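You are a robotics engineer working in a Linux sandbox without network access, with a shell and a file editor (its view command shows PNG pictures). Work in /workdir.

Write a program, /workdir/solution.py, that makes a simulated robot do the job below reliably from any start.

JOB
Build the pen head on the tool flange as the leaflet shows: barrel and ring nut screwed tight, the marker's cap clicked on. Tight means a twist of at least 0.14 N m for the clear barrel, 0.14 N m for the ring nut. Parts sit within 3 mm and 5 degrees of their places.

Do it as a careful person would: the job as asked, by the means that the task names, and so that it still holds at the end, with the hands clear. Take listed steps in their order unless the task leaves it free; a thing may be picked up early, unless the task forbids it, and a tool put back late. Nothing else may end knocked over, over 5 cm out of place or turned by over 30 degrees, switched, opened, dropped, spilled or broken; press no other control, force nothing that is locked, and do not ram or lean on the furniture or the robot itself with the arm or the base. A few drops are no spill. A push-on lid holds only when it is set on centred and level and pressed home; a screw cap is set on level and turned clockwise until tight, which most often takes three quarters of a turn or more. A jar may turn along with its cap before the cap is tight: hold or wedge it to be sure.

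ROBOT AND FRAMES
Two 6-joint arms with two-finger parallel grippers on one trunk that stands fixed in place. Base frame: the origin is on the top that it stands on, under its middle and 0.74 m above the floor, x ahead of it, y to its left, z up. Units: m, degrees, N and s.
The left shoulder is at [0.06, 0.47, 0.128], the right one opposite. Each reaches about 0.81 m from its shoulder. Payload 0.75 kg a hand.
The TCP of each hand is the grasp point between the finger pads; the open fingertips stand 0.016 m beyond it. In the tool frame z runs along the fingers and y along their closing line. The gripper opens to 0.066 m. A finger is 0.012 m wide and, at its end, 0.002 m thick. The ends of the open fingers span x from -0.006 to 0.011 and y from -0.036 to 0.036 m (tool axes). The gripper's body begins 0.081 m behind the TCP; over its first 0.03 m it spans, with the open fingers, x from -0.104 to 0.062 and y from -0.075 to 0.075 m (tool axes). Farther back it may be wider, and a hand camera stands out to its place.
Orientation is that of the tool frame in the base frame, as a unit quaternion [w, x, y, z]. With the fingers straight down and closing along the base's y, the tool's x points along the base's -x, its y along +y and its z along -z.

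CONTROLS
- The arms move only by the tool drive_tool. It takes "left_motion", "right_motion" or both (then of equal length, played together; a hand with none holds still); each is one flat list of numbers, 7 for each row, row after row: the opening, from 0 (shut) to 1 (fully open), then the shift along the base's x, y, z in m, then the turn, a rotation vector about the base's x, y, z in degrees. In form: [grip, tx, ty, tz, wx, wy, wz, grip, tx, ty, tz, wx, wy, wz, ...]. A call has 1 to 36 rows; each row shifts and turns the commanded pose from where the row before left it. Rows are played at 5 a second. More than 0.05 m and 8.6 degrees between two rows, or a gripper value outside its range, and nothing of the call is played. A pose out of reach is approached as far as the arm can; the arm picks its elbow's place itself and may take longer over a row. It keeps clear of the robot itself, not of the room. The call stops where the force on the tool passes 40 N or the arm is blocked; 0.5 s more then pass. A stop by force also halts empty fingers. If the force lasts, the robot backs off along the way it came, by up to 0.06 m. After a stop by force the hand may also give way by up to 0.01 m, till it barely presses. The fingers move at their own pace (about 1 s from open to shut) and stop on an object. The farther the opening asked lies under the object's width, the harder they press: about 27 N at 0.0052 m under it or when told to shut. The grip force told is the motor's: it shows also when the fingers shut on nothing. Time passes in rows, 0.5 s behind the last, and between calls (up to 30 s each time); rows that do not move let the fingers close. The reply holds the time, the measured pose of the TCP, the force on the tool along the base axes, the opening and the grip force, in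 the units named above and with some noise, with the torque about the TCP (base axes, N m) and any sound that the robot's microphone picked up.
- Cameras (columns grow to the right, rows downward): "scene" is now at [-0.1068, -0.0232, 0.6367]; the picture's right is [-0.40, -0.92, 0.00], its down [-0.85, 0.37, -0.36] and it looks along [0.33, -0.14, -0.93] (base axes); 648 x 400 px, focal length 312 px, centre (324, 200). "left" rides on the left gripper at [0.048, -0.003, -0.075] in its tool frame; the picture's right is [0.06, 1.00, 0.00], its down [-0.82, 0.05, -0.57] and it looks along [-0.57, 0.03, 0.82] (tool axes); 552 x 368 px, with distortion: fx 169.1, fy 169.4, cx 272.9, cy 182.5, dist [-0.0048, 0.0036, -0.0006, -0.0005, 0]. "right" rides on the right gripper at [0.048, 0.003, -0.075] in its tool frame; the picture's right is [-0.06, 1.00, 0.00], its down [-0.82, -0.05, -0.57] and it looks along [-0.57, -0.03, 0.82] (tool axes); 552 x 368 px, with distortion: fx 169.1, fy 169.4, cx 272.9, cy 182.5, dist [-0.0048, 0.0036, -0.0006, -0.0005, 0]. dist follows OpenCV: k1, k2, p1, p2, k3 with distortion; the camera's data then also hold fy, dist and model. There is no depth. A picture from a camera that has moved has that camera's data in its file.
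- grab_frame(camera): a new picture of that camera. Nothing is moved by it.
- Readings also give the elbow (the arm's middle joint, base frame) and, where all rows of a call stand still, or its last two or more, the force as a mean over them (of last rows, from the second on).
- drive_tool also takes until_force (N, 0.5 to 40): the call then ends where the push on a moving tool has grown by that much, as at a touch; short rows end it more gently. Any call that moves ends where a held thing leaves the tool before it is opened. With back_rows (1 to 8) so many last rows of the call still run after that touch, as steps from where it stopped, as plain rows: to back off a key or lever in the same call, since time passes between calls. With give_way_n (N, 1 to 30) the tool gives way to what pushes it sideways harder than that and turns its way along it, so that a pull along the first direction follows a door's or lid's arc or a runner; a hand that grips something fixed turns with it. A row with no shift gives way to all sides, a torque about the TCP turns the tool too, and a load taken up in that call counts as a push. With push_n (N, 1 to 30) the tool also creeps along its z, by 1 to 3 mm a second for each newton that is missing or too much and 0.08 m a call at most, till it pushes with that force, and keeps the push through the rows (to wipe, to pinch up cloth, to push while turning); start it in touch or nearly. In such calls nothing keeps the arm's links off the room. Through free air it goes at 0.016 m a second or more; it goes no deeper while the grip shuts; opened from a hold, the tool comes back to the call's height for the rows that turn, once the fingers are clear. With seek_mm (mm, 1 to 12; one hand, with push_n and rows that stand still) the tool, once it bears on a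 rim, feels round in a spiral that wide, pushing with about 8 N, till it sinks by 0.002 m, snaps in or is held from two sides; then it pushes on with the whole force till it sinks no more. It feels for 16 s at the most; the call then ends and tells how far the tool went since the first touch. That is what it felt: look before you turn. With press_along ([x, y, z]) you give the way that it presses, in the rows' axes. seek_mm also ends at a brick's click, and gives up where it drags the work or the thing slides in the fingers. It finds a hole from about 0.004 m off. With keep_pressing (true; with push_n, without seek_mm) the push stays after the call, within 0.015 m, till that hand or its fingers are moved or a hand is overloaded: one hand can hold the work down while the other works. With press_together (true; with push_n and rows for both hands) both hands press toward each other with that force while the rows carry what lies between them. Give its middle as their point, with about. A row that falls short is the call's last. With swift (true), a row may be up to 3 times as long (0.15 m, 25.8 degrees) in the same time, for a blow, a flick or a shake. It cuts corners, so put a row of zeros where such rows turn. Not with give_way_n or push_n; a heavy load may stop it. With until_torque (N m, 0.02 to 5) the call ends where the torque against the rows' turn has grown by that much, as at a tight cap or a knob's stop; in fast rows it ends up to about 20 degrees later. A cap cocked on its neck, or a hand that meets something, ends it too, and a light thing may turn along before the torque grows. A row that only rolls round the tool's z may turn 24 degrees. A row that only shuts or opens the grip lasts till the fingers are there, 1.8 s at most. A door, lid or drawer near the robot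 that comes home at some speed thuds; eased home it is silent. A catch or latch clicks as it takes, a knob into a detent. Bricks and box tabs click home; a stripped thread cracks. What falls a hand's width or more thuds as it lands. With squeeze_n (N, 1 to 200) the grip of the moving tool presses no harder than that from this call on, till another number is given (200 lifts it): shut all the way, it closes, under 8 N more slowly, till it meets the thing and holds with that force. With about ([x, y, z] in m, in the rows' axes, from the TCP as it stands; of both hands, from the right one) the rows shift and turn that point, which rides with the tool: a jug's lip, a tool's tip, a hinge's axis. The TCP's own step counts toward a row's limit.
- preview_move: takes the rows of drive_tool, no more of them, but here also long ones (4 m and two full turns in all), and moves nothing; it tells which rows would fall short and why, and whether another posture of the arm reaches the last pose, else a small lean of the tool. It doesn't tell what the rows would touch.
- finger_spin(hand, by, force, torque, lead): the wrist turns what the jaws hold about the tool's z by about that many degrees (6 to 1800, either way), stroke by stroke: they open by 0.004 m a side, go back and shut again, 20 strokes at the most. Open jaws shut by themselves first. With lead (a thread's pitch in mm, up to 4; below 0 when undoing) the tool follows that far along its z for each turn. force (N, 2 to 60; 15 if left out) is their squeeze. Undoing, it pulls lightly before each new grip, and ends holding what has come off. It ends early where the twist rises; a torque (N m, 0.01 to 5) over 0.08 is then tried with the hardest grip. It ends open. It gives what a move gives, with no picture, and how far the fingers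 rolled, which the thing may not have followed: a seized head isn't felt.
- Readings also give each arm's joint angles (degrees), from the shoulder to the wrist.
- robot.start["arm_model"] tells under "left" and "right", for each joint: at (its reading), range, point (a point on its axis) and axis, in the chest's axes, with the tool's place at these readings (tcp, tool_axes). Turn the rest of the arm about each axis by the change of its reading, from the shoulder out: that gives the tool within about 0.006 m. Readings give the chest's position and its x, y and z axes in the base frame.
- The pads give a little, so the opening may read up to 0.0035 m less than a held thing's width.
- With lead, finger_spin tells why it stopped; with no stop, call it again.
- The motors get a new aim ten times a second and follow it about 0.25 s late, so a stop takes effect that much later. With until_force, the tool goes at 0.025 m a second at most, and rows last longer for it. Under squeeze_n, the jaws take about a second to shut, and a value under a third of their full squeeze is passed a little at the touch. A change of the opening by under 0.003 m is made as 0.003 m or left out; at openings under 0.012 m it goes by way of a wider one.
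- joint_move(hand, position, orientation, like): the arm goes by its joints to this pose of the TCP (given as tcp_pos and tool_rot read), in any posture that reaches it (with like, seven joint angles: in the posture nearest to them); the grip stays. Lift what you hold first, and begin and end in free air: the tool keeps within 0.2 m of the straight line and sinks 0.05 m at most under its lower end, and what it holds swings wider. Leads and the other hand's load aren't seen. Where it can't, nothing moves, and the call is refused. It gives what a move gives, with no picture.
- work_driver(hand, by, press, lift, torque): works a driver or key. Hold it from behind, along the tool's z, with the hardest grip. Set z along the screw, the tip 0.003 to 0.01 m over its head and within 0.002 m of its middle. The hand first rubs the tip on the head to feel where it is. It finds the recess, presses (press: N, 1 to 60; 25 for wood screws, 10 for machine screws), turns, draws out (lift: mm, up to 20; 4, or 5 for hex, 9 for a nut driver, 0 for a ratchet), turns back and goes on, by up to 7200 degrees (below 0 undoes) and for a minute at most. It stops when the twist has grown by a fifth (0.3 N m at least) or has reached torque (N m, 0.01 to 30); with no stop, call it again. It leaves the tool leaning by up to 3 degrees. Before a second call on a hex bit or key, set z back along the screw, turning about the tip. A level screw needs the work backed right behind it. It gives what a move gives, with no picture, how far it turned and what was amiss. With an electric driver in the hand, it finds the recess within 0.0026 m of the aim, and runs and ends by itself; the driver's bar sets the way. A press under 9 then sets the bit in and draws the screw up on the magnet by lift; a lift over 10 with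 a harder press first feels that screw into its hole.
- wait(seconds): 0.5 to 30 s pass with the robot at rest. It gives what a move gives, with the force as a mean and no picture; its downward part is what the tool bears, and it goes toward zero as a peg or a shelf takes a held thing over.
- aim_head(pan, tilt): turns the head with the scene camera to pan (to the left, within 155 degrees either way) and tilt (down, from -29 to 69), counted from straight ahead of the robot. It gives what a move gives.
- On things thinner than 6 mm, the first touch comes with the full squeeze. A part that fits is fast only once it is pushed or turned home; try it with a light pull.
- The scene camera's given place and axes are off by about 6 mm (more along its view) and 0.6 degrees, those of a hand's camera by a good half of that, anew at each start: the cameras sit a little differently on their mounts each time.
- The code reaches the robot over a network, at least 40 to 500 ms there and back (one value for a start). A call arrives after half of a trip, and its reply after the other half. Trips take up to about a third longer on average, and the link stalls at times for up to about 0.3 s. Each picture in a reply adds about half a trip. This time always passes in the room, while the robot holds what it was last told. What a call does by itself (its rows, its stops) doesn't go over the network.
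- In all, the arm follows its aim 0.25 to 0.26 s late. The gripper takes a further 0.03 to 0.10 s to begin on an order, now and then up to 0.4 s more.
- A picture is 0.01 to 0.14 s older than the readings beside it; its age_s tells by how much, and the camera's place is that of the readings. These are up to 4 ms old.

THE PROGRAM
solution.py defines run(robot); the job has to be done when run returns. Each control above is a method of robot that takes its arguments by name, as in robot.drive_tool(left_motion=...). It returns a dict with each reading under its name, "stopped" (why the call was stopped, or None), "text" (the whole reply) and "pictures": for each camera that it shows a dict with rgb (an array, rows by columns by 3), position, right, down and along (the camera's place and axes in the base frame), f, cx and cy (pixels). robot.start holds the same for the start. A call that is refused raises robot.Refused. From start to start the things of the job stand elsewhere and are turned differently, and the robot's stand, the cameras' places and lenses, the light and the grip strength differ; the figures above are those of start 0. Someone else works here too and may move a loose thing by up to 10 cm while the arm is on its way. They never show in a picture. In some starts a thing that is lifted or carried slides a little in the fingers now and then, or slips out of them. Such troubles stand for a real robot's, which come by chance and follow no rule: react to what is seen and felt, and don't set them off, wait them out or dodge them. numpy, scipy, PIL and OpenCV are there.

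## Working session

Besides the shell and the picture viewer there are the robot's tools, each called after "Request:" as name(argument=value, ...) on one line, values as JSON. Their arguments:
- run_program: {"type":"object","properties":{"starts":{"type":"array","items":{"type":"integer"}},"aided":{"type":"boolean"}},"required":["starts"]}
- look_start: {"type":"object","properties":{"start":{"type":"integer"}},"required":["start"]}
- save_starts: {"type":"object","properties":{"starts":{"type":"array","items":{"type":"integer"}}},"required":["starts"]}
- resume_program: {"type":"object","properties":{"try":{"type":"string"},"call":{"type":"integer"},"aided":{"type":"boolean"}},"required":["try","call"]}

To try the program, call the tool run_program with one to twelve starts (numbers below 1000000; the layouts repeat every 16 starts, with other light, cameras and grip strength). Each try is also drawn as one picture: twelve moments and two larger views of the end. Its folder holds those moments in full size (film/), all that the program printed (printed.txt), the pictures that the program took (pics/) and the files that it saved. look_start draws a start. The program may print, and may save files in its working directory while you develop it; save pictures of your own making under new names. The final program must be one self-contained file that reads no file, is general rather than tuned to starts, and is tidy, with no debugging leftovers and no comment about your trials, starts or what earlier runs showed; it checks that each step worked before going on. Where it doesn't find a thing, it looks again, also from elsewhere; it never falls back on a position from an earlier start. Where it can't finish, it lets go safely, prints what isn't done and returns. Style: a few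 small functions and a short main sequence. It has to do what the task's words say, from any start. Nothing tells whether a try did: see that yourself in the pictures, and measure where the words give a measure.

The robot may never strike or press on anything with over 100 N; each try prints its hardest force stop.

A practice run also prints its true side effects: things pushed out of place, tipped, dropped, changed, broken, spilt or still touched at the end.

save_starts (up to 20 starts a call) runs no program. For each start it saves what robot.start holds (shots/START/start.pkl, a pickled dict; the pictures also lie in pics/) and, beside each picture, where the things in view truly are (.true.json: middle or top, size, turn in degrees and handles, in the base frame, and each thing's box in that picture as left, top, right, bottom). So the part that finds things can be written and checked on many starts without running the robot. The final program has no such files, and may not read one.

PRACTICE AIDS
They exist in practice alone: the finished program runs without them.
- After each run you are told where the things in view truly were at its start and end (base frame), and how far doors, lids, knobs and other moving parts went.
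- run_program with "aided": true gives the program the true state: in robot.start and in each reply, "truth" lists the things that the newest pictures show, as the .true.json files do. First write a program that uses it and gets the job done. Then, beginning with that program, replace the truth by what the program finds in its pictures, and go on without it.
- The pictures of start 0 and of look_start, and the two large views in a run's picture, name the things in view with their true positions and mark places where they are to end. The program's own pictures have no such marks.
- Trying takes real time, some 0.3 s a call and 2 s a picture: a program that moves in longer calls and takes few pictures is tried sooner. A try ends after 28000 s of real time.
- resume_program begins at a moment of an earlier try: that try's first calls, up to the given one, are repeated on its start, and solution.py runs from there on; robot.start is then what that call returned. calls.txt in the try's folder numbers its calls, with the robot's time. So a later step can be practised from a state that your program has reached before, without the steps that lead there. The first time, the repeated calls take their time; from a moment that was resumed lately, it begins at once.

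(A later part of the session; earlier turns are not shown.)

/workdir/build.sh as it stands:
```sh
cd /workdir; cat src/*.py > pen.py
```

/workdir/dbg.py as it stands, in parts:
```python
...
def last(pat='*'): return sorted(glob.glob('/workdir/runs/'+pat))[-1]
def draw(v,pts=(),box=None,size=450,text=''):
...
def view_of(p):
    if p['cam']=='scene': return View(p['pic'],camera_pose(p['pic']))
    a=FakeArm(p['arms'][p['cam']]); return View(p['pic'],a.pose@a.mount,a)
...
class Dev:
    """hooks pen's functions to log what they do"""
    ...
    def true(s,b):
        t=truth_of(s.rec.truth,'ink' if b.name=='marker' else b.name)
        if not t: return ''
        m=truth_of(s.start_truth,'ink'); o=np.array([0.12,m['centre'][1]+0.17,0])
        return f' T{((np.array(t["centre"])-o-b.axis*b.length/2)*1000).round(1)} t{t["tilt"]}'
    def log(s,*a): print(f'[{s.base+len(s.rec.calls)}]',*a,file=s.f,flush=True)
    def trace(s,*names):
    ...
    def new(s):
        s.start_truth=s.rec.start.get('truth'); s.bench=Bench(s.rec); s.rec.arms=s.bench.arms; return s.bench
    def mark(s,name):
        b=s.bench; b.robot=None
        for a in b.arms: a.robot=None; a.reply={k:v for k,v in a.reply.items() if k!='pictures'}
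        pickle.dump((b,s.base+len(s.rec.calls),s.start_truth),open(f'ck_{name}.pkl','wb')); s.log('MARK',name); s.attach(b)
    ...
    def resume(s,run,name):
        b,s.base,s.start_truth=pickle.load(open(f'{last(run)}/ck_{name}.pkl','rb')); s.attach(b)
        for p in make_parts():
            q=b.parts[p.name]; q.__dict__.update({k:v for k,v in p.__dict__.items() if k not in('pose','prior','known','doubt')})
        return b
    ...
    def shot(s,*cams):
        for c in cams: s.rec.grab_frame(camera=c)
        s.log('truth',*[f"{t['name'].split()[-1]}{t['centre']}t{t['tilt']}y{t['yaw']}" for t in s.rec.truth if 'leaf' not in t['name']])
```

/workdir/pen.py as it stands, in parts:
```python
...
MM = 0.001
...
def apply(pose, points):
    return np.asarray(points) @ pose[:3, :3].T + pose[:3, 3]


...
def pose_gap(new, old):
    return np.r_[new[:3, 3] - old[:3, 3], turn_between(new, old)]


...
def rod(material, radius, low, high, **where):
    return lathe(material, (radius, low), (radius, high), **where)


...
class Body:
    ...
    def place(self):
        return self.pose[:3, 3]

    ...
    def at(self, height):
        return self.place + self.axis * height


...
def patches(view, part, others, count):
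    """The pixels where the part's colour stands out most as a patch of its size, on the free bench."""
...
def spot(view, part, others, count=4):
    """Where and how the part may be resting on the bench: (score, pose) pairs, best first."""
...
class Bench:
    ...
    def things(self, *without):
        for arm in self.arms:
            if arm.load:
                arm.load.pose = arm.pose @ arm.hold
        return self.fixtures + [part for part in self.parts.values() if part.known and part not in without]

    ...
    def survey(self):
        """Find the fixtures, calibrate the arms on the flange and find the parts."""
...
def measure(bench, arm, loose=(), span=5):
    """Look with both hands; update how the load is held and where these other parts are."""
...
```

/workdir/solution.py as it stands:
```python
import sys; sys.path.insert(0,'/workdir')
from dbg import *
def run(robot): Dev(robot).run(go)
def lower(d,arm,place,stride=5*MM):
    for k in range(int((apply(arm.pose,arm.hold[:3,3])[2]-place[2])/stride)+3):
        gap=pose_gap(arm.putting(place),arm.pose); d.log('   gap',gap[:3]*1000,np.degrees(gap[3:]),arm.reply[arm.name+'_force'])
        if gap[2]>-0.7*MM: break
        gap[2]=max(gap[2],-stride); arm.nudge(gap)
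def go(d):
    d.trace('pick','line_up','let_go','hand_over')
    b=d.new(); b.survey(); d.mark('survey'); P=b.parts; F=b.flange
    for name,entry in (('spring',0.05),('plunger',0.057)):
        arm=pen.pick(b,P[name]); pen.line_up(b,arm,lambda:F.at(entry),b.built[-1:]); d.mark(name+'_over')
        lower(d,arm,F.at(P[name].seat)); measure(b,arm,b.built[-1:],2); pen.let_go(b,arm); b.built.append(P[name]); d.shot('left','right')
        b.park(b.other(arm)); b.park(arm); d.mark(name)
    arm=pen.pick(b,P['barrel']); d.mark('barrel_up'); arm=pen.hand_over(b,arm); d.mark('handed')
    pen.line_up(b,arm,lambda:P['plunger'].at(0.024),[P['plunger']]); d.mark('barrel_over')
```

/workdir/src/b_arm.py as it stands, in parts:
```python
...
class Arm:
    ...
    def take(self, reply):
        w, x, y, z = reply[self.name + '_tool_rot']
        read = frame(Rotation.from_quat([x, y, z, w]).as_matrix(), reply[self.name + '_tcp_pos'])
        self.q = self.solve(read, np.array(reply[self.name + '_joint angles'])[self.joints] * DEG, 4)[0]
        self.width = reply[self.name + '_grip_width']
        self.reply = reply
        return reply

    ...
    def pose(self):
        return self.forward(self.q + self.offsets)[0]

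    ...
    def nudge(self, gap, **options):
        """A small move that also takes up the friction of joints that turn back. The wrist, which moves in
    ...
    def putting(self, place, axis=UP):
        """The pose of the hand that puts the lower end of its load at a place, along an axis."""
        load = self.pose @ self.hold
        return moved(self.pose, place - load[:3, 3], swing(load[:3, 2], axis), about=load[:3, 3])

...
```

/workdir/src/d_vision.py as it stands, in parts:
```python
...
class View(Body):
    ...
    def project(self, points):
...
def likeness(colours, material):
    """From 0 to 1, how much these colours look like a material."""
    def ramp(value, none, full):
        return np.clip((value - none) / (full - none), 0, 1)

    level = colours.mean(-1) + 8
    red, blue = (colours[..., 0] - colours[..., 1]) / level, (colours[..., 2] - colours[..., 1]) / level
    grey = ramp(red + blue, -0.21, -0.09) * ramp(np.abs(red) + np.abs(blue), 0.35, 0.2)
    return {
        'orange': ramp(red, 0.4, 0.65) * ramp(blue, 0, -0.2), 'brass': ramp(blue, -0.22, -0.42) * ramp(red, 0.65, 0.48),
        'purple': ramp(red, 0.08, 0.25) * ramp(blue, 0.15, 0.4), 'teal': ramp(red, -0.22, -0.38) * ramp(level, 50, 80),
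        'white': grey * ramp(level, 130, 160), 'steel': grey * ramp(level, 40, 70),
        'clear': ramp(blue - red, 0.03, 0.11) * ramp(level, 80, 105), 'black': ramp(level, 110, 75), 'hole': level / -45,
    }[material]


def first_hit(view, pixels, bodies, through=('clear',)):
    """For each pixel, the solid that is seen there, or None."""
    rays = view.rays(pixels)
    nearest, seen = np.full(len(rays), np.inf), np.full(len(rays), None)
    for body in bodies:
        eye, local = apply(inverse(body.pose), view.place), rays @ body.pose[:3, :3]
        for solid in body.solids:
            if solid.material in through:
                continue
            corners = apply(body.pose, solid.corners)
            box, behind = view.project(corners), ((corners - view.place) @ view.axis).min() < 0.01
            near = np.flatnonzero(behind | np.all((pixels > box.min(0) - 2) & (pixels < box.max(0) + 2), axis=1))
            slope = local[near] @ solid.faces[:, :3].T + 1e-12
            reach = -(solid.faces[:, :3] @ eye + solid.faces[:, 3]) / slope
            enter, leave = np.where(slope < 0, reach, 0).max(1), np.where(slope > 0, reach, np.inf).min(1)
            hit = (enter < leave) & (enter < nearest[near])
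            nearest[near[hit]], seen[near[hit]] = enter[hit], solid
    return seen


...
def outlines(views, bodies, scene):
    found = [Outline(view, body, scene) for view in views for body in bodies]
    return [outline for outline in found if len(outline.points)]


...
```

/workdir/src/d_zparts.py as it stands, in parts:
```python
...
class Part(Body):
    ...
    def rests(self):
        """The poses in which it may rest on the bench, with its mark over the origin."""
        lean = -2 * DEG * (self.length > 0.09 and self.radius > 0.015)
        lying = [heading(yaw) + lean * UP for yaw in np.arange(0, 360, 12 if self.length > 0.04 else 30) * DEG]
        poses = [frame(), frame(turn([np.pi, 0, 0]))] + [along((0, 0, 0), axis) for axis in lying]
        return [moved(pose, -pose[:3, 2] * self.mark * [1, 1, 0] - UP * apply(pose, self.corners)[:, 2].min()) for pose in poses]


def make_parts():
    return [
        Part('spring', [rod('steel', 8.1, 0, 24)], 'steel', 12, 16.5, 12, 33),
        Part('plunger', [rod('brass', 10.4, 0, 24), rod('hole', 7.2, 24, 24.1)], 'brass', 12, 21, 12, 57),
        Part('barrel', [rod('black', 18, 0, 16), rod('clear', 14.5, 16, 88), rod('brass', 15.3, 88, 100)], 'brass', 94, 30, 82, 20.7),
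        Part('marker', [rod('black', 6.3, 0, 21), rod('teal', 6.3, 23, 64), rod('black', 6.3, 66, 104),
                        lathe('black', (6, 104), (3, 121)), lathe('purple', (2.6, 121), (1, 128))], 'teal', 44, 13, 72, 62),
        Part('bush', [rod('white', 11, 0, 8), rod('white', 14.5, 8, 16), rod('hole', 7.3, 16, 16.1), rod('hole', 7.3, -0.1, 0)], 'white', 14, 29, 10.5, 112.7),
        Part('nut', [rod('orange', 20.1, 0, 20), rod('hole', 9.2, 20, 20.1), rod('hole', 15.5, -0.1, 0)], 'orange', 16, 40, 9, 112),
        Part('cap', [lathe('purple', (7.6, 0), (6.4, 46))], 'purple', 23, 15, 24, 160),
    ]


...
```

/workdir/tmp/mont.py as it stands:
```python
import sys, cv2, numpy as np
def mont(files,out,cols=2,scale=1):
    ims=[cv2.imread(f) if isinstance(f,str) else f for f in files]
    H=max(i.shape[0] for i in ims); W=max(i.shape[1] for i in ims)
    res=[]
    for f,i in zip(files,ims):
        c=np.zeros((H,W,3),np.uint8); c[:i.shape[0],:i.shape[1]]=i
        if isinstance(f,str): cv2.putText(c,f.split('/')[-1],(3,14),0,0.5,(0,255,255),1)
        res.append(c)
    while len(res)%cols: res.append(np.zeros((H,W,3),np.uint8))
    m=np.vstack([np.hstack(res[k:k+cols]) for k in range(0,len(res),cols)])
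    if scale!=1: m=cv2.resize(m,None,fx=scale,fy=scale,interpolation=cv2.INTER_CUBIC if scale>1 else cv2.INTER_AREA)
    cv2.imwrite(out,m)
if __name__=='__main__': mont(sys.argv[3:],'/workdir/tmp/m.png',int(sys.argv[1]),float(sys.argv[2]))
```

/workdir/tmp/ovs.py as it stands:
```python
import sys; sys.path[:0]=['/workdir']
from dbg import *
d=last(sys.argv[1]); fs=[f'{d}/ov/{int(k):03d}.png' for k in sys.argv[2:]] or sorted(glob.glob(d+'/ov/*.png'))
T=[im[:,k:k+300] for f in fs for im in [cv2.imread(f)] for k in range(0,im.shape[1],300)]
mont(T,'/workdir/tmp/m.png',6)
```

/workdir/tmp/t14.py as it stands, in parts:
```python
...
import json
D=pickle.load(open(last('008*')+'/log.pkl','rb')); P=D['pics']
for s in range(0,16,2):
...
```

```bash
cd /workdir && cat $(ls -d runs/* | tail -1)/out.txt; python tmp/ovs.py '*'
```

```text
[34] MARK survey
[34] pick  spring
[37]   fit1 spring s0.74 [-17.  151.8  -0.9] ax[-0.1  0. ] T[-17. 150.   0.] t0
[41]   fit2 spring s0.62 [-17.5 150.6  -1.5] ax[-0.  0.] T[-17. 150.   0.] t0
[48] line_up  left  
[55]   fit3 spring s0.00 [-1.4 -2.6 69.8] ax[-0.7  0.6] T[-2.9 -2.1 70. ] t1 flange s0.00
[67]   fit4 spring s0.00 [-0.2 -0.3 57.4] ax[0.1 0.2] T[-2. -1. 58.] t0 flange s0.00
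[78]   fit5 spring s0.00 [-0.1 -0.  52.5] ax[ 0.1 -0.1] T[-2.  0. 53.] t0 flange s0.00
[78] MARK spring_over
[78]    gap [  0.03   0.05 -19.48] [-0.07 -0.14  0.  ] [-0.3, -6.0, -0.6]
[79]    gap [  0.48  -0.95 -13.09] [ 0.04 -0.18  0.  ] [-0.5, -3.0, 0.9]
[80]    gap [ 1.29 -1.09 -9.6 ] [-0.1  -0.26  0.  ] [-1.3, 1.7, 1.9]
[81]    gap [ 1.   -0.34 -5.23] [-0.04 -0.05 -0.  ] [-1.6, -0.8, 2.2]
[82]    gap [ 1.03 -0.52  0.55] [-0.04 -0.05 -0.  ] [-1.1, -0.8, 1.2]
[84]   fit6 spring s0.00 [-1.1  0.5 32.4] ax[ 0.1 -0. ] T[-2.  0. 33.] t0 flange s0.00
[84] let_go  left
[89] truth spring[0.118, -0.03, 0.044]t0y130.0 plunger[-0.037, 0.196, 0.012]t0y-159.0 marker[0.147, -0.2, 0.068]t0y-90.0 bush[0.066, -0.181, 0.008]t0y-101.0 barrel[0.074, 0.207, 0.017]t92y46.0 nut[0.022, -0.096, 0.01]t0y87.0 cap[0.148, -0.26, 0.057]t0y-90.0
[91] MARK spring
[91] pick  plunger
[94]   fit7 plunger s0.78 [-158.2  223.1   -1.7] ax[0.1 0.1] T[-157.  226.   -0.] t0
[98]   fit8 plunger s0.64 [-158.6  223.1   -2. ] ax[0.  0.1] T[-157.  226.   -0.] t0
[105] line_up  left  
[113]   fit9 plunger s0.00 [ 0.9 -2.4 77.5] ax[-0.3  0.7] T[-1.9 -2.1 79. ] t1 spring s0.00 [-1.1  0.5 32.4] ax[ 0.1 -0. ] T[-2.  0. 32.] t0 flange s0.00
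[125]   fit10 plunger s0.00 [ 0.6 -0.4 65.2] ax[0.2 0.1] T[-2. -0. 68.] t0 spring s0.00 [-1.1  0.5 32.4] ax[ 0.1 -0. ] T[-2.  0. 32.] t0 flange s0.00
[136]   fit11 plunger s0.00 [-0.   0.  59.1] ax[0.1 0.1] T[-2. -0. 62.] t0 spring s0.00 [-1.1  0.5 32.4] ax[ 0.1 -0. ] T[-2.  0. 32.] t0 flange s0.00
[136] MARK plunger_over
[136]    gap [-0.03 -0.08 -2.06] [ 0.14 -0.09  0.  ] [0.6, -4.0, 0.0]
[137]    gap [ 0.17 -0.28 -1.86] [-0.   -0.17 -0.  ] [0.1, 1.1, 0.8]
[138]    gap [ 0.37 -0.49 -1.07] [-0.   -0.17 -0.  ] [0.3, 3.1, 0.5]
[141]   fit12 plunger s0.00 [-0.6  0.4 57.9] ax[ 0.2 -0. ] T[-3.  0. 61.] t0 spring s0.00 [-1.1  0.5 32.4] ax[ 0.1 -0. ] T[-2.  0. 32.] t0 flange s0.00
[141] let_go  left
[146] truth spring[0.118, -0.03, 0.044]t0y130.0 plunger[0.117, -0.03, 0.068]t0y-83.0 marker[0.147, -0.2, 0.068]t0y-90.0 bush[0.066, -0.181, 0.008]t0y-101.0 barrel[0.074, 0.207, 0.017]t92y46.0 nut[0.022, -0.096, 0.01]t0y87.0 cap[0.148, -0.26, 0.057]t0y-90.0
[148] MARK plunger
[148] pick  barrel
[151]   TROUBLE in pick : the barrel is not where it was seen
[151] Traceback (most recent call last):
  File "/workdir/dbg.py", line 103, in run
    try: go(s)
         ~~^^^
  File "solution.py", line 16, in go
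    arm=pen.pick(b,P['barrel']); d.mark('barrel_up'); arm=pen.hand_over(b,arm); d.mark('handed')
  File "/workdir/dbg.py", line 83, in g
    try: return f(*a,**k)
                ~^^^^^^^^
  File "/workdir/pen.py", line 852, in pick
    raise Trouble(f'the {part.name} is not where it was seen')
pen.Trouble: the barrel is not where it was seen
```

```bash
cd /workdir && sed -i 's/hit = (enter < leave) & (enter < nearest\[near\])/hit = (0 < enter) \& (enter < leave) \& (enter < nearest[near])/' src/d_vision.py && sed -i 's/o=np.array(\[0.12,/o=np.array([0.118,/' dbg.py && sh build.sh && cd tmp && cat > t17.py <<'E'
from pfit import *
d=last('009*'); D=pickle.load(open(d+'/log.pkl','rb')); b=pickle.load(open(d+'/ck_plunger.pkl','rb'))[0]
v=view_of(D['pics'][-1]); p=b.parts['barrel']; oth=b.things(p)
print(p.pose[:3,3],p.axis); px=patches(v,p,oth,4); print(px); F=spot(v,p,oth); print([(s,q[:3,3],q[:3,2]) for s,q in F])
ims=[draw(v,[px]+[v.project(o.world) for o in outlines([v],[p],[p])],box=(276,184,200),size=700)]
for m in('brass','clear','black'): ims.append(cv2.cvtColor((likeness(v.image,m)*255).astype(np.uint8),cv2.COLOR_GRAY2BGR)[:,76:476])
cv2.imwrite('m.png',np.hstack([cv2.resize(i,(480,460)) for i in ims]))
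E
python t17.py
```

```text
[0.05 0.17 0.02] [ 0.67  0.74 -0.03]
[[273.46  85.85]]
[(np.float64(0.3163631997457365), array([0.17, 0.31, 0.02]), array([-0.67, -0.74, -0.03]))]
```

View /workdir/tmp/m.png

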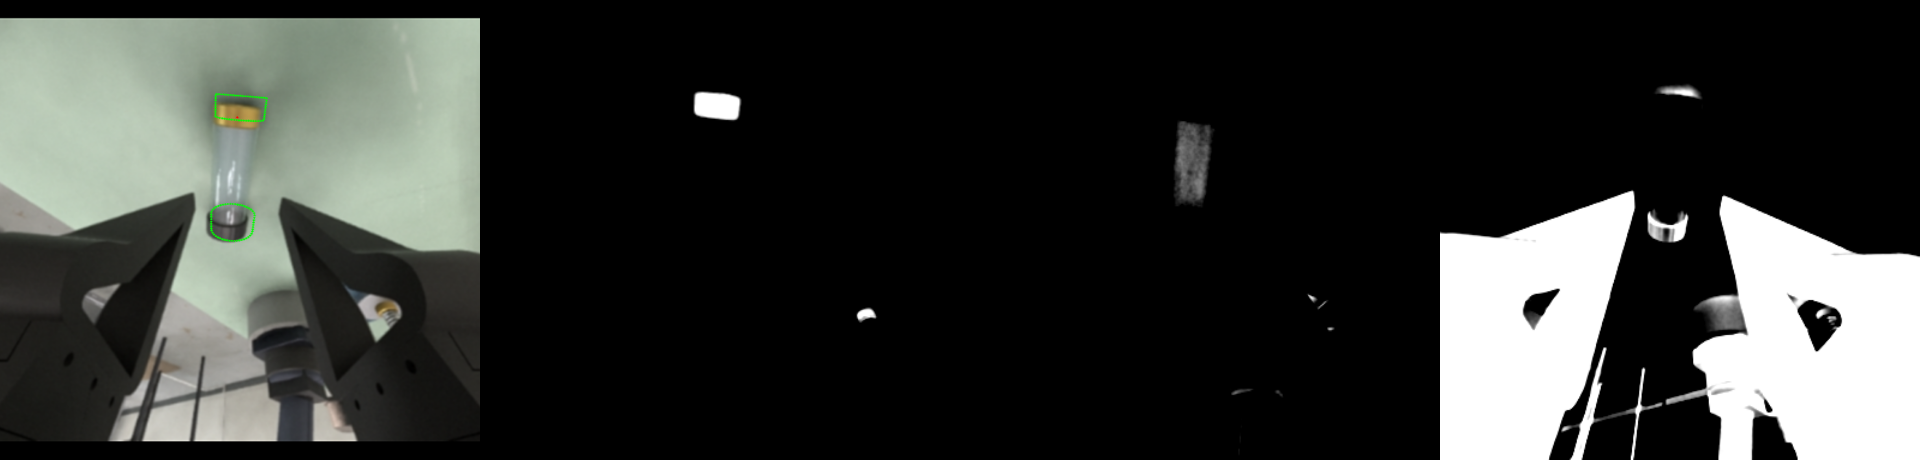

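```bash
cd /workdir && python - <<'E'
s=open('src/d_zparts.py').read()
s=s.replace("12 if self.length > 0.04 else 30","6 if self.length > 0.05 else 20").replace("rod('clear', 14.5, 16, 88)","rod('clear', 12.5, 16, 88)")
open('src/d_zparts.py','w').write(s)
s=open('src/d_vision.py').read()
s=s.replace("ramp(blue - red, 0.03, 0.11)","ramp(blue - red, 0.02, 0.08)")
open('src/d_vision.py','w').write(s)
E
sh build.sh; cd tmp; python t17.py; python t16.py 1 4 5 6 9 10; cd ..; python - <<'E'
s=open('solution.py').read()
s=s.replace("b=d.new(); b.survey(); d.mark('survey');","b=d.resume('009*','survey');")
open('solution.py','w').write(s)
E
```

```text
[0.05 0.17 0.02] [ 0.67  0.74 -0.03]
[[273.46  85.85]]
[(np.float64(0.3163631997457365), array([0.17, 0.31, 0.02]), array([-0.67, -0.74, -0.03]))]
1 fl0.97 sd0.65[  3. -29.] lf0.94 |nut 1.48/0.00 e4 z1 |bar 0.98/0.20 e4 z-0 |plu 1.22/0.00 e5 z1 |bus 1.50/0.20 e4 z1 |spr 0.73/0.44 e3 z1 5s
4 fl0.98 sd0.59[  4. -27.] lf0.39[-97.  -8.] |nut 1.53/0.00 e4 z1 |bar 1.45/0.54 e2 z-0 |plu 1.23/0.00 e2 z1 |bus 1.52/0.31 e5 z1 |spr 0.82/0.30 e5 z1 4s
5 fl0.96 sd0.60[  3. -29.] lf1.00[-91.   2.] |nut 1.49/0.00 e3 z1 |bar 0.84/0.02 e4 z-0 |plu 1.20/0.00 e2 z1 |bus 1.56/0.24 e4 z1 |spr 0.91/0.28 e3 z1 4s
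6 fl0.67 sd0.74[  5. -33.] lf0.61[-87.   4.] |nut 1.57/0.00 e5 z1 |bar 0.87/-0.04 e5 z-0 |plu 0.84/0.00 e6 z1 |bus 0.55/0.22 e425!!! z0 |spr 0.87/0.53 e6 z1 4s
9 fl0.98 sd0.69[  3. -29.] lf0.91[-93.   0.] |nut 1.52/0.00 e4 z1 |bar 1.10/0.02 e3 z-0 |plu 1.22/0.00 e2 z1 |bus 1.52/0.20 e4 z1 |spr 0.91/0.44 e4 z1 4s
10 fl0.97 sd0.63[  4. -28.] lf0.62[-92.   2.] |nut 1.51/0.00 e5 z1 |bar 1.30/0.57 e2 z-0 |plu 0.95/0.00 e2 z1 |bus 1.54/0.24 e4 z1 |spr 0.89/0.42 e3 z1 4s
```

Request:
resume_program(try="009_start12", call=34, aided=true)

```text
start 12: the program ran to its end; ended at 285 s after 205 calls; force stops 0; side effects: ph barrel is still touched; picture: runs/010_start12/film.png
truly, at the start (base frame, m): long spring middle [0.103, 0.12, 0.012], turned 70.0 degrees; brass plunger middle [-0.037, 0.196, 0.012], turned -159.0 degrees; purple ink marker middle [0.147, -0.2, 0.068], turned -90.0 degrees; guide bush middle [0.066, -0.181, 0.008], turned -101.0 degrees; clear barrel middle [0.074, 0.207, 0.017], turned 46.0 degrees; ring nut middle [0.022, -0.096, 0.01], turned 87.0 degrees; purple marker cap middle [0.148, -0.26, 0.057], turned -90.0 degrees; leaflet middle [0.339, -0.045, 0.133], turned -91.0 degrees
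truly, at the end (base frame, m): long spring middle [0.116, -0.03, 0.044], turned 118.0 degrees; brass plunger middle [0.116, -0.031, 0.068], turned -84.0 degrees; purple ink marker middle [0.147, -0.2, 0.068], turned -90.0 degrees; guide bush middle [0.066, -0.181, 0.008], turned -101.0 degrees; clear barrel middle [0.115, -0.031, 0.137], turned 62.0 degrees; ring nut middle [0.022, -0.096, 0.01], turned 87.0 degrees; purple marker cap middle [0.148, -0.26, 0.057], turned -90.0 degrees; leaflet middle [0.339, -0.045, 0.133], turned -91.0 degrees
```

```bash
cd /workdir && cat $(ls -d runs/* | tail -1)/out.txt | cut -c1-230; python tmp/ovs.py '*'
```

```text
[34] pick  spring
[37]   fit1 spring s0.61 [-17.5 151.8  -0.6] ax[-0.  0.] T[-15. 150.   0.] t0
[41]   fit2 spring s0.68 [-17.4 151.2  -1. ] ax[-0.1  0. ] T[-15. 150.   0.] t0
[55] line_up  left  
[62]   fit3 spring s0.26 [-1.  -0.2 67.2] ax[-1.4 -1.5] T[-1.7 -1.7 69. ] t0 flange s0.94
[66]   fit4 spring s0.30 [ 0.4 -1.1 60.4] ax[-0.1 -0.7] T[ 0.  -1.9 62. ] t3 flange s0.95
[70]   fit5 spring s0.28 [ 0.7 -0.  52.2] ax[ 0.7 -0.7] T[-0.1 -0.9 54. ] t3 flange s0.94
[78]   fit6 spring s0.27 [-1.1  0.6 53.4] ax[ 1.  -0.9] T[-2.2 -0.8 56. ] t4 flange s0.95
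[90]   fit7 spring s0.27 [-0.7 -1.1 54. ] ax[-0.1 -0.8] T[-2.  -1.8 55. ] t5 flange s0.94
[90] MARK spring_over
[90]    gap [  0.71   1.49 -20.96] [-0.79  0.08  0.  ] [-0.4, -2.1, 1.6]
[91]    gap [  0.4   -0.95 -13.49] [-0.82 -0.06  0.  ] [0.7, -7.8, 0.3]
[92]    gap [  0.08  -1.2  -13.01] [ 0.09 -0.2   0.  ] [0.3, -3.3, 4.1]
[93]    gap [ -2.57   0.68 -12.38] [1.08 0.36 0.  ] [0.5, 1.7, 5.9]
[94]    gap [-1.84 -1.03 -4.26] [ 0.01 -0.08  0.  ] [-0.2, 4.1, 0.3]
[95]    gap [-1.74 -0.65 -1.88] [-0.1  -0.06  0.  ] [0.6, 0.7, 2.9]
[96]    gap [-1.84 -0.46 -0.79] [-0.21 -0.03  0.  ] [0.0, 4.6, 3.8]
[99]   fit8 spring s0.35 [ 0.7  0.4 33.8] ax[3.3 1.1] T[-0.7 -0.2 35. ] t9 flange s0.92
[99] let_go  left
[105] truth spring[0.117, -0.03, 0.044]t0y118.0 plunger[-0.037, 0.196, 0.012]t0y-159.0 marker[0.147, -0.2, 0.068]t0y-90.0 bush[0.066, -0.181, 0.008]t0y-101.0 barrel[0.074, 0.207, 0.017]t92y46.0 nut[0.022, -0.096, 0.01]t0y87.0 cap[
[107] MARK spring
[107] pick  plunger
[110]   fit9 plunger s0.77 [-158.1  223.4   -1.3] ax[0.  0.1] T[-155.  226.   -0.] t0
[114]   fit10 plunger s0.68 [-158.6  222.9   -2. ] ax[0.  0.1] T[-155.  226.   -0.] t0
[122] line_up  left  
[130]   fit11 plunger s0.83 [ 1.9 -2.  78.2] ax[-5.7  3.1] T[ 2.2 -2.6 79. ] t1 spring s0.37 [-0.6 -0.  32.7] ax[2.7 0.8] T[-1.6 -0.2 32. ] t0 flange s0.93
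[142]   fit12 plunger s0.69 [ 1.1  0.5 64.1] ax[-0.7 -0.6] T[ 1.1 -0.9 65. ] t6 spring s0.35 [-0.4  0.  32.3] ax[2.4 0.7] T[-1.5 -0.1 32. ] t0 flange s0.93
[153]   fit13 plunger s0.74 [ 0.6  0.2 60.3] ax[-0.4 -0.2] T[ 1.1 -0.9 60. ] t6 spring s0.36 [-0.6 -0.3 32.4] ax[2.4 0.7] T[-1.5 -0.1 32. ] t0 flange s0.94
[153] MARK plunger_over
[153]    gap [-0.44 -0.06 -3.34] [-0.25  0.38 -0.  ] [-0.6, 3.0, -0.9]
[154]    gap [ 0.89  0.41 -1.39] [0.13 0.04 0.  ] [1.2, -3.6, 0.2]
[155]    gap [ 1.09  0.19 -0.49] [0.14 0.04 0.  ] [-0.4, -2.9, 0.5]
[157]   fit14 plunger s0.72 [-0.6 -0.6 57.1] ax[-0.   0.2] T[-1. -1. 57.] t7 spring s0.48 [-0.6 -0.4 32.6] ax[2.3 0.7] T[-1.5 -0.1 32. ] t0 flange s0.93
[157] let_go  left
[163] truth spring[0.116, -0.03, 0.044]t0y118.0 plunger[0.116, -0.031, 0.068]t0y-84.0 marker[0.147, -0.2, 0.068]t0y-90.0 bush[0.066, -0.181, 0.008]t0y-101.0 barrel[0.074, 0.207, 0.017]t92y46.0 nut[0.022, -0.096, 0.01]t0y87.0 cap[0
[165] MARK plunger
[165] pick  barrel
[168]   fit15 barrel s0.93 [-82.  199.9  15. ] ax[39.4 41.2] T[-78.4 201.1  22.2] t92
[179] MARK barrel_up
[179] hand_over  left
[189]   fit16 barrel s0.68 [ 20.5 119.1 176.3] ax[ -1.3 -44.3] T[ 19.1 115.7 179.4] t51
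[201]   fit17 barrel s0.73 [ 21.6 118.7 176.2] ax[ -1.3 -44.2] T[ 19.2 115.6 179.2] t50
[207] MARK handed
[207] line_up  right  
[212]   fit18 barrel s0.74 [ -1.5   0.2 101.3] ax[0.1 0.1] T[ -2.1  -0.  105. ] t0 plunger s0.87 [-1.2  0.6 55.7] ax[-0.3  1.1] T[-1.9 -1.2 56. ] t0 flange s0.95
[224]   fit19 barrel s0.75 [-1.1  1.  87.5] ax[-0.1  0.1] T[-2.   0.9 92. ] t0 plunger s1.00 [-1.1 -0.3 56. ] ax[-0.4  1. ] T[-1.9 -1.2 56. ] t0 flange s0.96
[233]   fit20 barrel s0.74 [-0.5  0.3 82.4] ax[-0.2 -0. ] T[-1.8  0.  86. ] t0 plunger s1.00 [-1.1 -0.6 56. ] ax[-0.4  1. ] T[-1.9 -1.2 56. ] t0 flange s0.96
[239]   fit21 barrel s0.69 [-1.1  0.2 82.8] ax[-0.  -0.1] T[-3.  -0.9 87. ] t0 plunger s1.00 [-1.  -0.9 56. ] ax[-0.4  1. ] T[-1.9 -1.2 56. ] t0 flange s0.97
[239] MARK barrel_over
```

View /workdir/tmp/m.png

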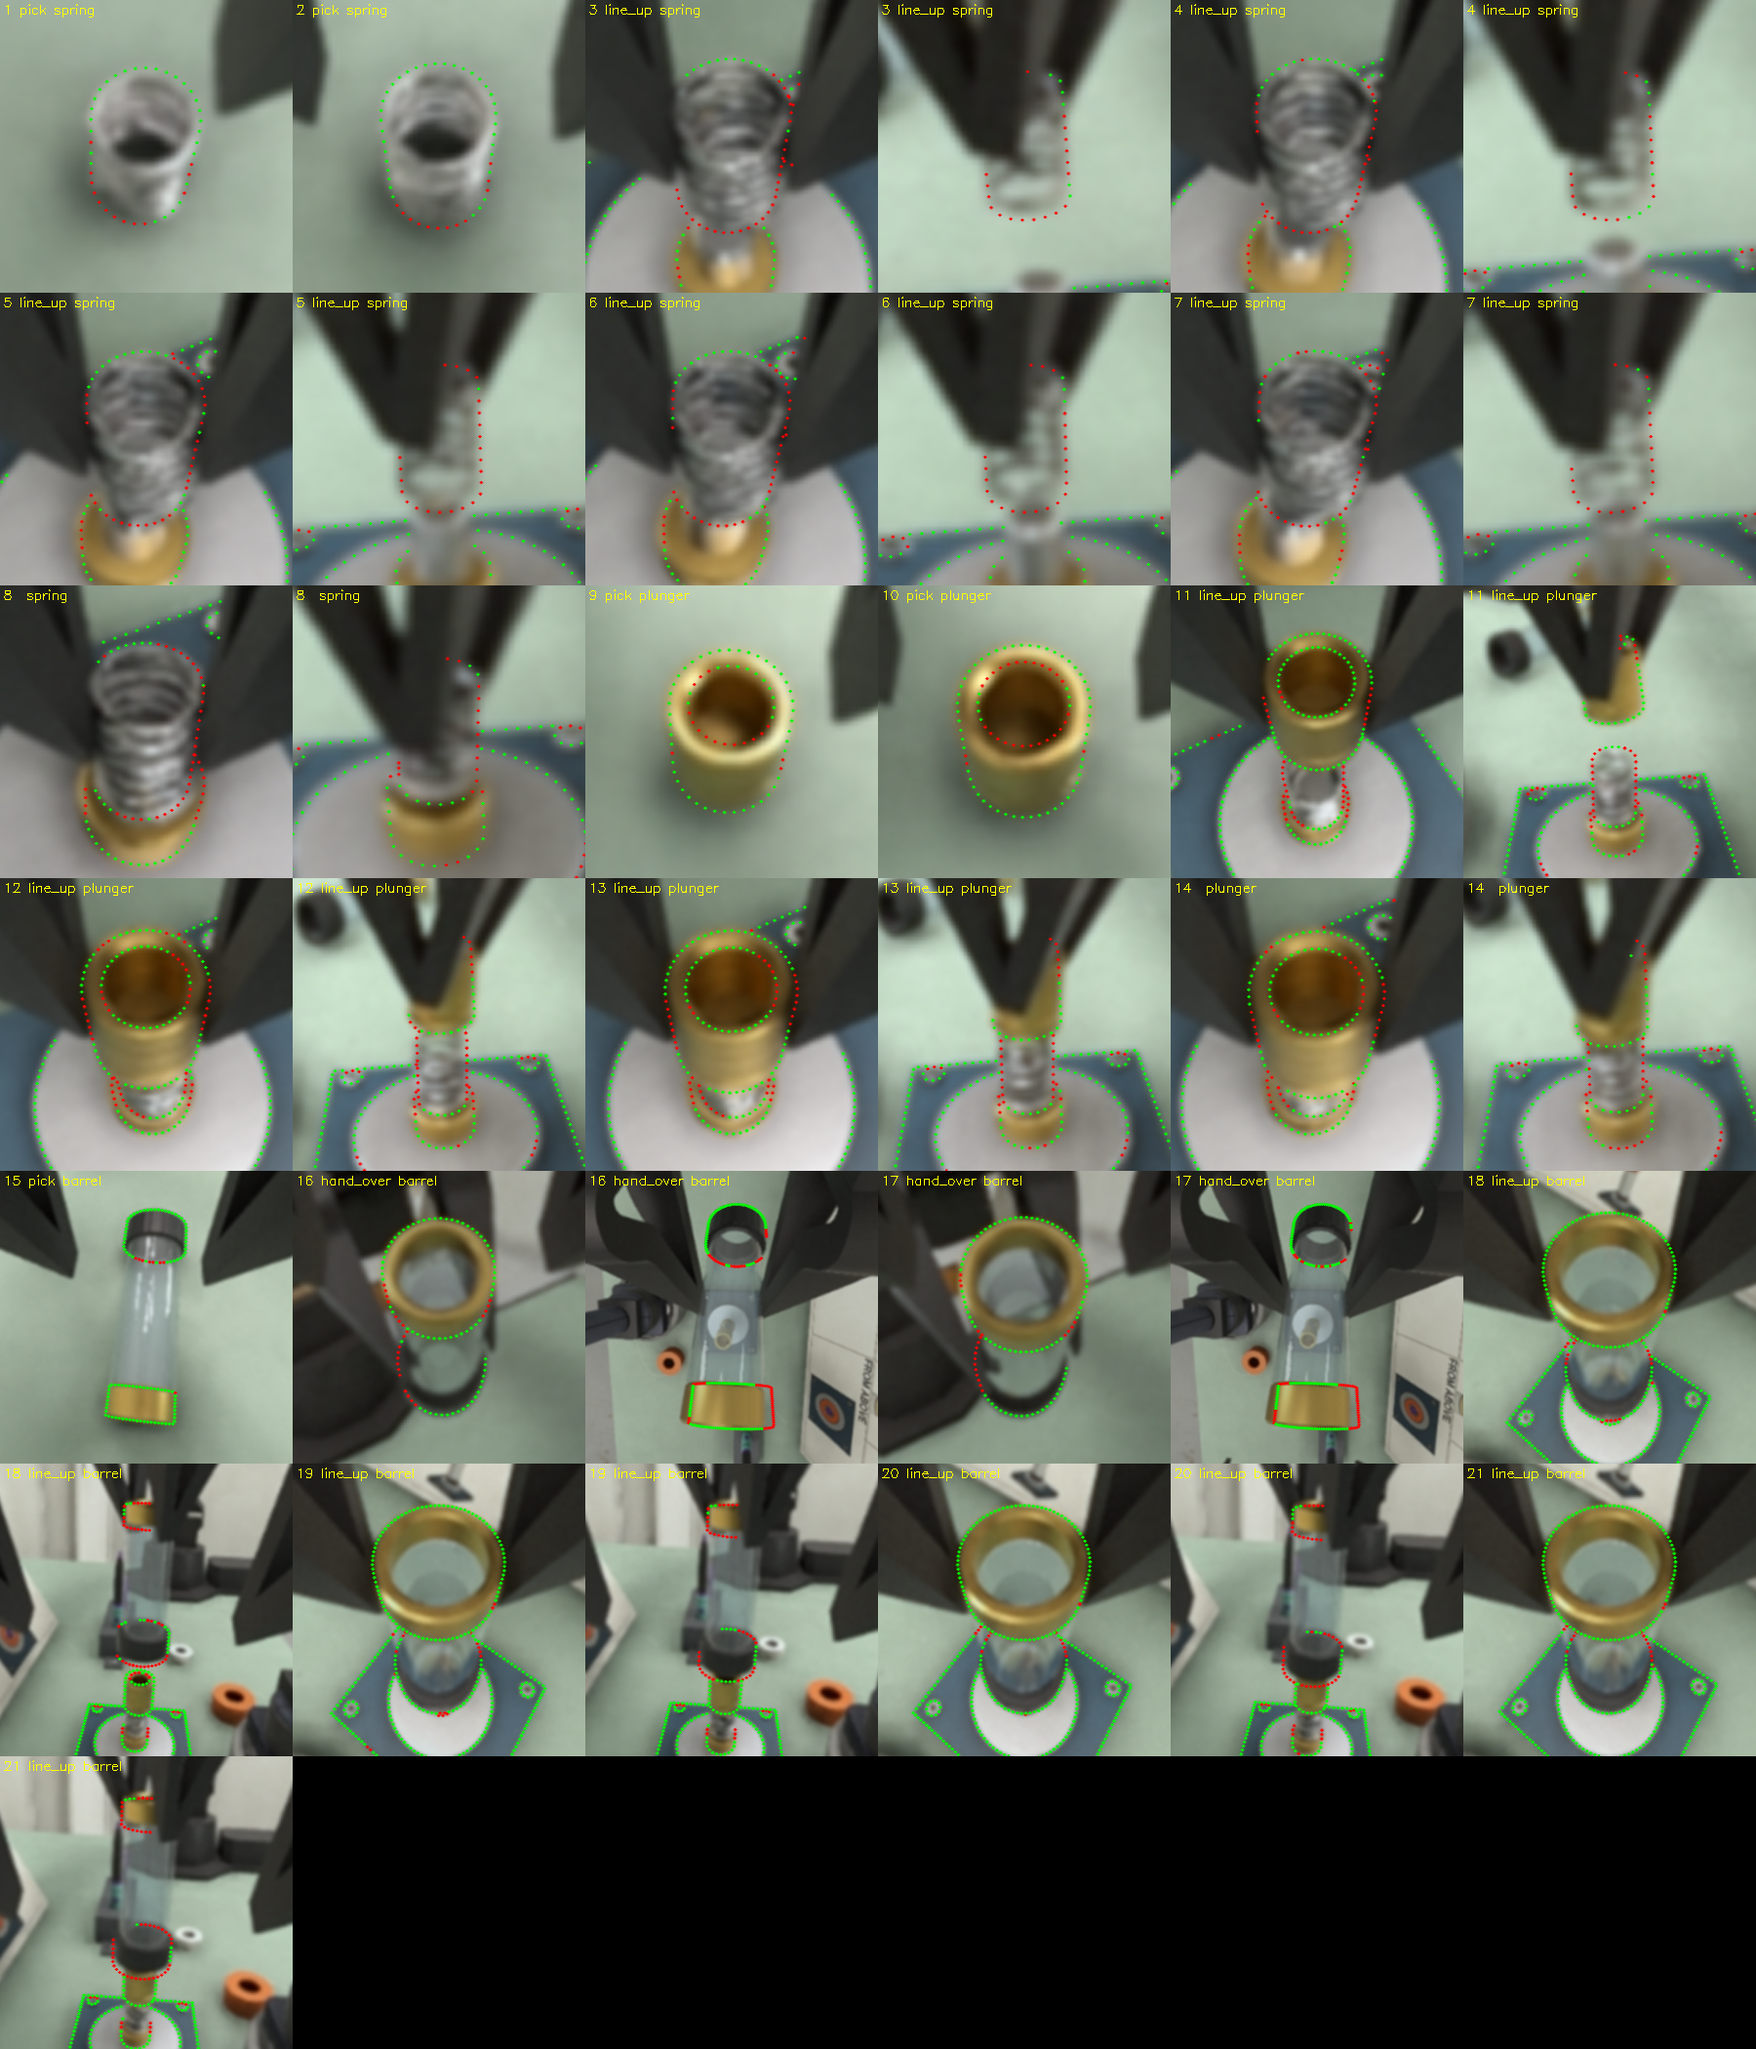

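```bash
cd /workdir && tail -2 runs/010_start12/calls.txt
cat >> dbg.py <<'E'
def lower(d,arm,place,stride=5*MM,quiet=False):
    for k in range(int((apply(arm.pose,arm.hold[:3,3])[2]-place[2])/stride)+2):
        gap=pose_gap(arm.putting(place),arm.pose)
        if not quiet: d.log('   gap',(gap[:3]*1000).round(1),np.degrees(gap[3:5]).round(1),arm.reply[arm.name+'_force'],heard(arm.reply))
        if gap[2]>-0.7*MM: break
        gap[2]=max(gap[2],-stride); arm.nudge(gap)
def heard(r):
    keep=[l for l in r['text'].split('\n') if not l.startswith(('clock','left_','right_','chest','head','truth'))]
    return ' | '.join(keep)[:400]
E
cat > solution.py <<'E'
import sys; sys.path.insert(0,'/workdir')
from dbg import *
def run(robot): Dev(robot).run(go)
def go(d):
    d.trace('pick','line_up','let_go','hand_over')
    b=d.resume('010*','barrel_over'); P=b.parts; F=b.flange; L,R=b.arms; arm=R
    lower(d,arm,F.at(0.018)); measure(b,arm,[],4); d.shot(); d.mark('barrel_down')
    for k in range(2):
        r=arm.take(d.rec.finger_spin(hand=arm.name,by=900,force=15,torque=0.25,lead=2)); d.log(heard(r),r['stopped'],arm.pose[:3,3]*1000,arm.width); d.shot('left','right')
    d.log(r.keys())
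E
```

```text
238 284.5 s grab_frame
239 284.7 s grab_frame
```

Request:
resume_program(try="010_start12", call=239, aided=true)

```text
start 12: the program ran to its end; ended at 439 s after 22 calls; force stops 0; side effects: none; picture: runs/011_start12/film.png
truly, at the start (base frame, m): long spring middle [0.103, 0.12, 0.012], turned 70.0 degrees; brass plunger middle [-0.037, 0.196, 0.012], turned -159.0 degrees; purple ink marker middle [0.147, -0.2, 0.068], turned -90.0 degrees; guide bush middle [0.066, -0.181, 0.008], turned -101.0 degrees; clear barrel middle [0.074, 0.207, 0.017], turned 46.0 degrees; ring nut middle [0.022, -0.096, 0.01], turned 87.0 degrees; purple marker cap middle [0.148, -0.26, 0.057], turned -90.0 degrees; leaflet middle [0.339, -0.045, 0.133], turned -91.0 degrees
truly, at the end (base frame, m): long spring middle [0.116, -0.03, 0.044], turned 118.0 degrees; brass plunger middle [0.117, -0.031, 0.068], turned -84.0 degrees; purple ink marker middle [0.147, -0.2, 0.068], turned -90.0 degrees; guide bush middle [0.066, -0.181, 0.008], turned -101.0 degrees; clear barrel middle [0.117, -0.03, 0.075], turned -10.0 degrees; ring nut middle [0.022, -0.096, 0.01], turned 87.0 degrees; purple marker cap middle [0.148, -0.26, 0.057], turned -90.0 degrees; leaflet middle [0.339, -0.045, 0.133], turned -91.0 degrees
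```

```bash
cd /workdir && cat $(ls -d runs/* | tail -1)/out.txt | cut -c1-700; tail -8 $(ls -d runs/* | tail -1)/calls.txt
```

```text
[239]    gap [  1.2  -0.  -64.8] [-0.1  0. ] [0.3, 1.3, 0.5] right joints allow a turn about the tool's z of: [130.0, -210.0]
[240]    gap [  1.4  -0.6 -61.7] [-0.4  0.2] [1.0, 3.5, 0.9] right joints allow a turn about the tool's z of: [130.0, -210.0]
[241]    gap [ -0.2   1.2 -58.7] [0.  0.1] [-1.0, 0.9, 0.1] right joints allow a turn about the tool's z of: [130.0, -210.0]
[242]    gap [ -0.1   0.1 -54.4] [-0.  -0.1] [0.9, 0.2, 2.0] right joints allow a turn about the tool's z of: [130.0, -210.0]
[243]    gap [ -0.2  -0.2 -48.9] [0.  0.1] [-0.7, 0.8, 1.2] right joints allow a turn about the tool's z of: [130.0, -210.0]
[244]    gap [ -0.1   0.4 -43.5] [0.  0.1] [0.1, 0.7, 1.0] right joints allow a turn about the tool's z of: [130.0, -210.0]
[245]    gap [ -0.1   0.3 -38.3] [-0.  -0.1] [0.1, 0.9, 1.5] right joints allow a turn about the tool's z of: [130.0, -210.0]
[246]    gap [  0.2   0.9 -32.2] [-0.  -0.1] [-0.1, 1.0, 2.5] right joints allow a turn about the tool's z of: [130.0, -210.0]
[247]    gap [  0.2   1.1 -26. ] [ 0.2 -0.1] [0.0, 1.1, 1.3] right joints allow a turn about the tool's z of: [130.0, -210.0]
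[248]    gap [  0.4   1.  -20.6] [ 0.1 -0.2] [0.5, 0.0, 2.3] right joints allow a turn about the tool's z of: [130.0, -210.0]
[249]    gap [ -0.5   1.5 -14.1] [0.3 0.1] [-0.3, 0.8, 1.5] right joints allow a turn about the tool's z of: [130.0, -210.0]
[250]    gap [-0.   0.7 -8.4] [0.4 0.1] [0.0, 1.2, 1.3] right joints allow a turn about the tool's z of: [130.0, -210.0]
[251]    gap [-0.1 -0.3 -4.3] [ 0.1 -0.1] [-0.3, 2.7, 7.6] right joints allow a turn about the tool's z of: [130.0, -210.0]
[252]    gap [-0.1 -0.4 -4.2] [-0.2 -0. ] [0.4, 0.6, 13.0] right joints allow a turn about the tool's z of: [130.0, -210.0]
[255]   fit1 barrel s0.77 [ 0.7  0.7 22.2] ax[-0.2  0.1] T[-0.8 -0.1 27. ] t0 flange s0.97
[255] truth spring[0.116, -0.03, 0.044]t0y118.0 plunger[0.117, -0.031, 0.068]t0y-84.0 marker[0.147, -0.2, 0.068]t0y-90.0 bush[0.066, -0.181, 0.008]t0y-101.0 barrel[0.117, -0.03, 0.077]t0y62.0 nut[0.022, -0.096, 0.01]t0y87.0 cap[0.148, -0.26, 0.057]t0y-90.0
[255] MARK barrel_down
[256] fingers rolled: 292.0 | strokes: 5 None [123.29 -29.97 105.33] 0.0656
[258] truth spring[0.116, -0.03, 0.044]t0y118.0 plunger[0.117, -0.031, 0.068]t0y-84.0 marker[0.147, -0.2, 0.068]t0y-90.0 bush[0.066, -0.181, 0.008]t0y-101.0 barrel[0.117, -0.03, 0.075]t0y131.0 nut[0.022, -0.096, 0.01]t0y87.0 cap[0.148, -0.26, 0.057]t0y-90.0
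[259] fingers rolled: 162.0 | strokes: 4 None [121.74 -29.62  87.33] 0.066
[261] truth spring[0.116, -0.03, 0.044]t0y118.0 plunger[0.117, -0.031, 0.068]t0y-84.0 marker[0.147, -0.2, 0.068]t0y-90.0 bush[0.066, -0.181, 0.008]t0y-101.0 barrel[0.117, -0.03, 0.075]t0y-10.0 nut[0.022, -0.096, 0.01]t0y87.0 cap[0.148, -0.26, 0.057]t0y-90.0
[261] dict_keys(['stopped', 'text', 'clock', 'left_tcp_pos', 'left_tool_rot', 'left_force', 'left_mean force', 'left_moment', 'left_grip_width', 'left_gripper_force', 'left_joint angles', 'left_elbow', 'right_tcp_pos', 'right_tool_rot', 'right_force', 'right_mean force', 'right_moment', 'right_grip_width', 'right_gripper_force', 'right_joint angles', 'right_elbow', 'chest position', 'chest axes', 'head pan, tilt', 'fingers rolled', 'strokes', 'truth', 'pictures'])
254 297.9 s grab_frame
255 298.1 s grab_frame
256 368.8 s finger_spin
257 368.9 s grab_frame
258 369.1 s grab_frame
259 438.8 s finger_spin
260 439.0 s grab_frame
261 439.1 s grab_frame
```

```bash
cd /workdir && python - <<'E'
from dbg import *
D=pickle.load(open(last('011*')+'/log.pkl','rb'))
for c in D['calls']:
    if c[0]=='finger_spin': print('\n'.join(l for l in c[2]['text'].split('\n') if not l.startswith(('left','truth','chest'))),'\n--')
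ims=[np.ascontiguousarray(p['pic']['rgb'][::-1,::-1,::-1]) for p in D['pics']]
mont(ims,'tmp/m.png',3)
E
```

```text
clock: 368.8
right_tcp_pos: [0.1205, -0.0351, 0.1108]
right_tool_rot: [-0.007, 0.737, 0.676, -0.028]
right_force: [0.4, 1.2, 0.8]
right_mean force: [-0.02, 0.97, 1.05]
right_moment: [-0.02, -0.02, 0.07]
right_grip_width: 0.0656
right_gripper_force: 0.0
right_joint angles: [80.9, 19.6, 0.0, 85.9, 2.7, 76.4, 175.1]
right_elbow: [0.0851, -0.3153, 0.3912]
head pan, tilt: [8.1, 68.5]
fingers rolled: 292.0
strokes: 5 
--
clock: 438.8
right_tcp_pos: [0.119, -0.0345, 0.093]
right_tool_rot: [-0.004, 0.738, 0.673, -0.04]
right_force: [-0.5, -1.2, 1.3]
right_mean force: [-0.46, -1.04, 0.7]
right_moment: [0.03, -0.08, 0.01]
right_grip_width: 0.066
right_gripper_force: 0.0
right_joint angles: [80.8, 21.6, 0.0, 86.5, 3.3, 75.3, 175.1]
right_elbow: [0.0859, -0.306, 0.385]
head pan, tilt: [8.1, 68.5]
fingers rolled: 162.0
strokes: 4 
--
```

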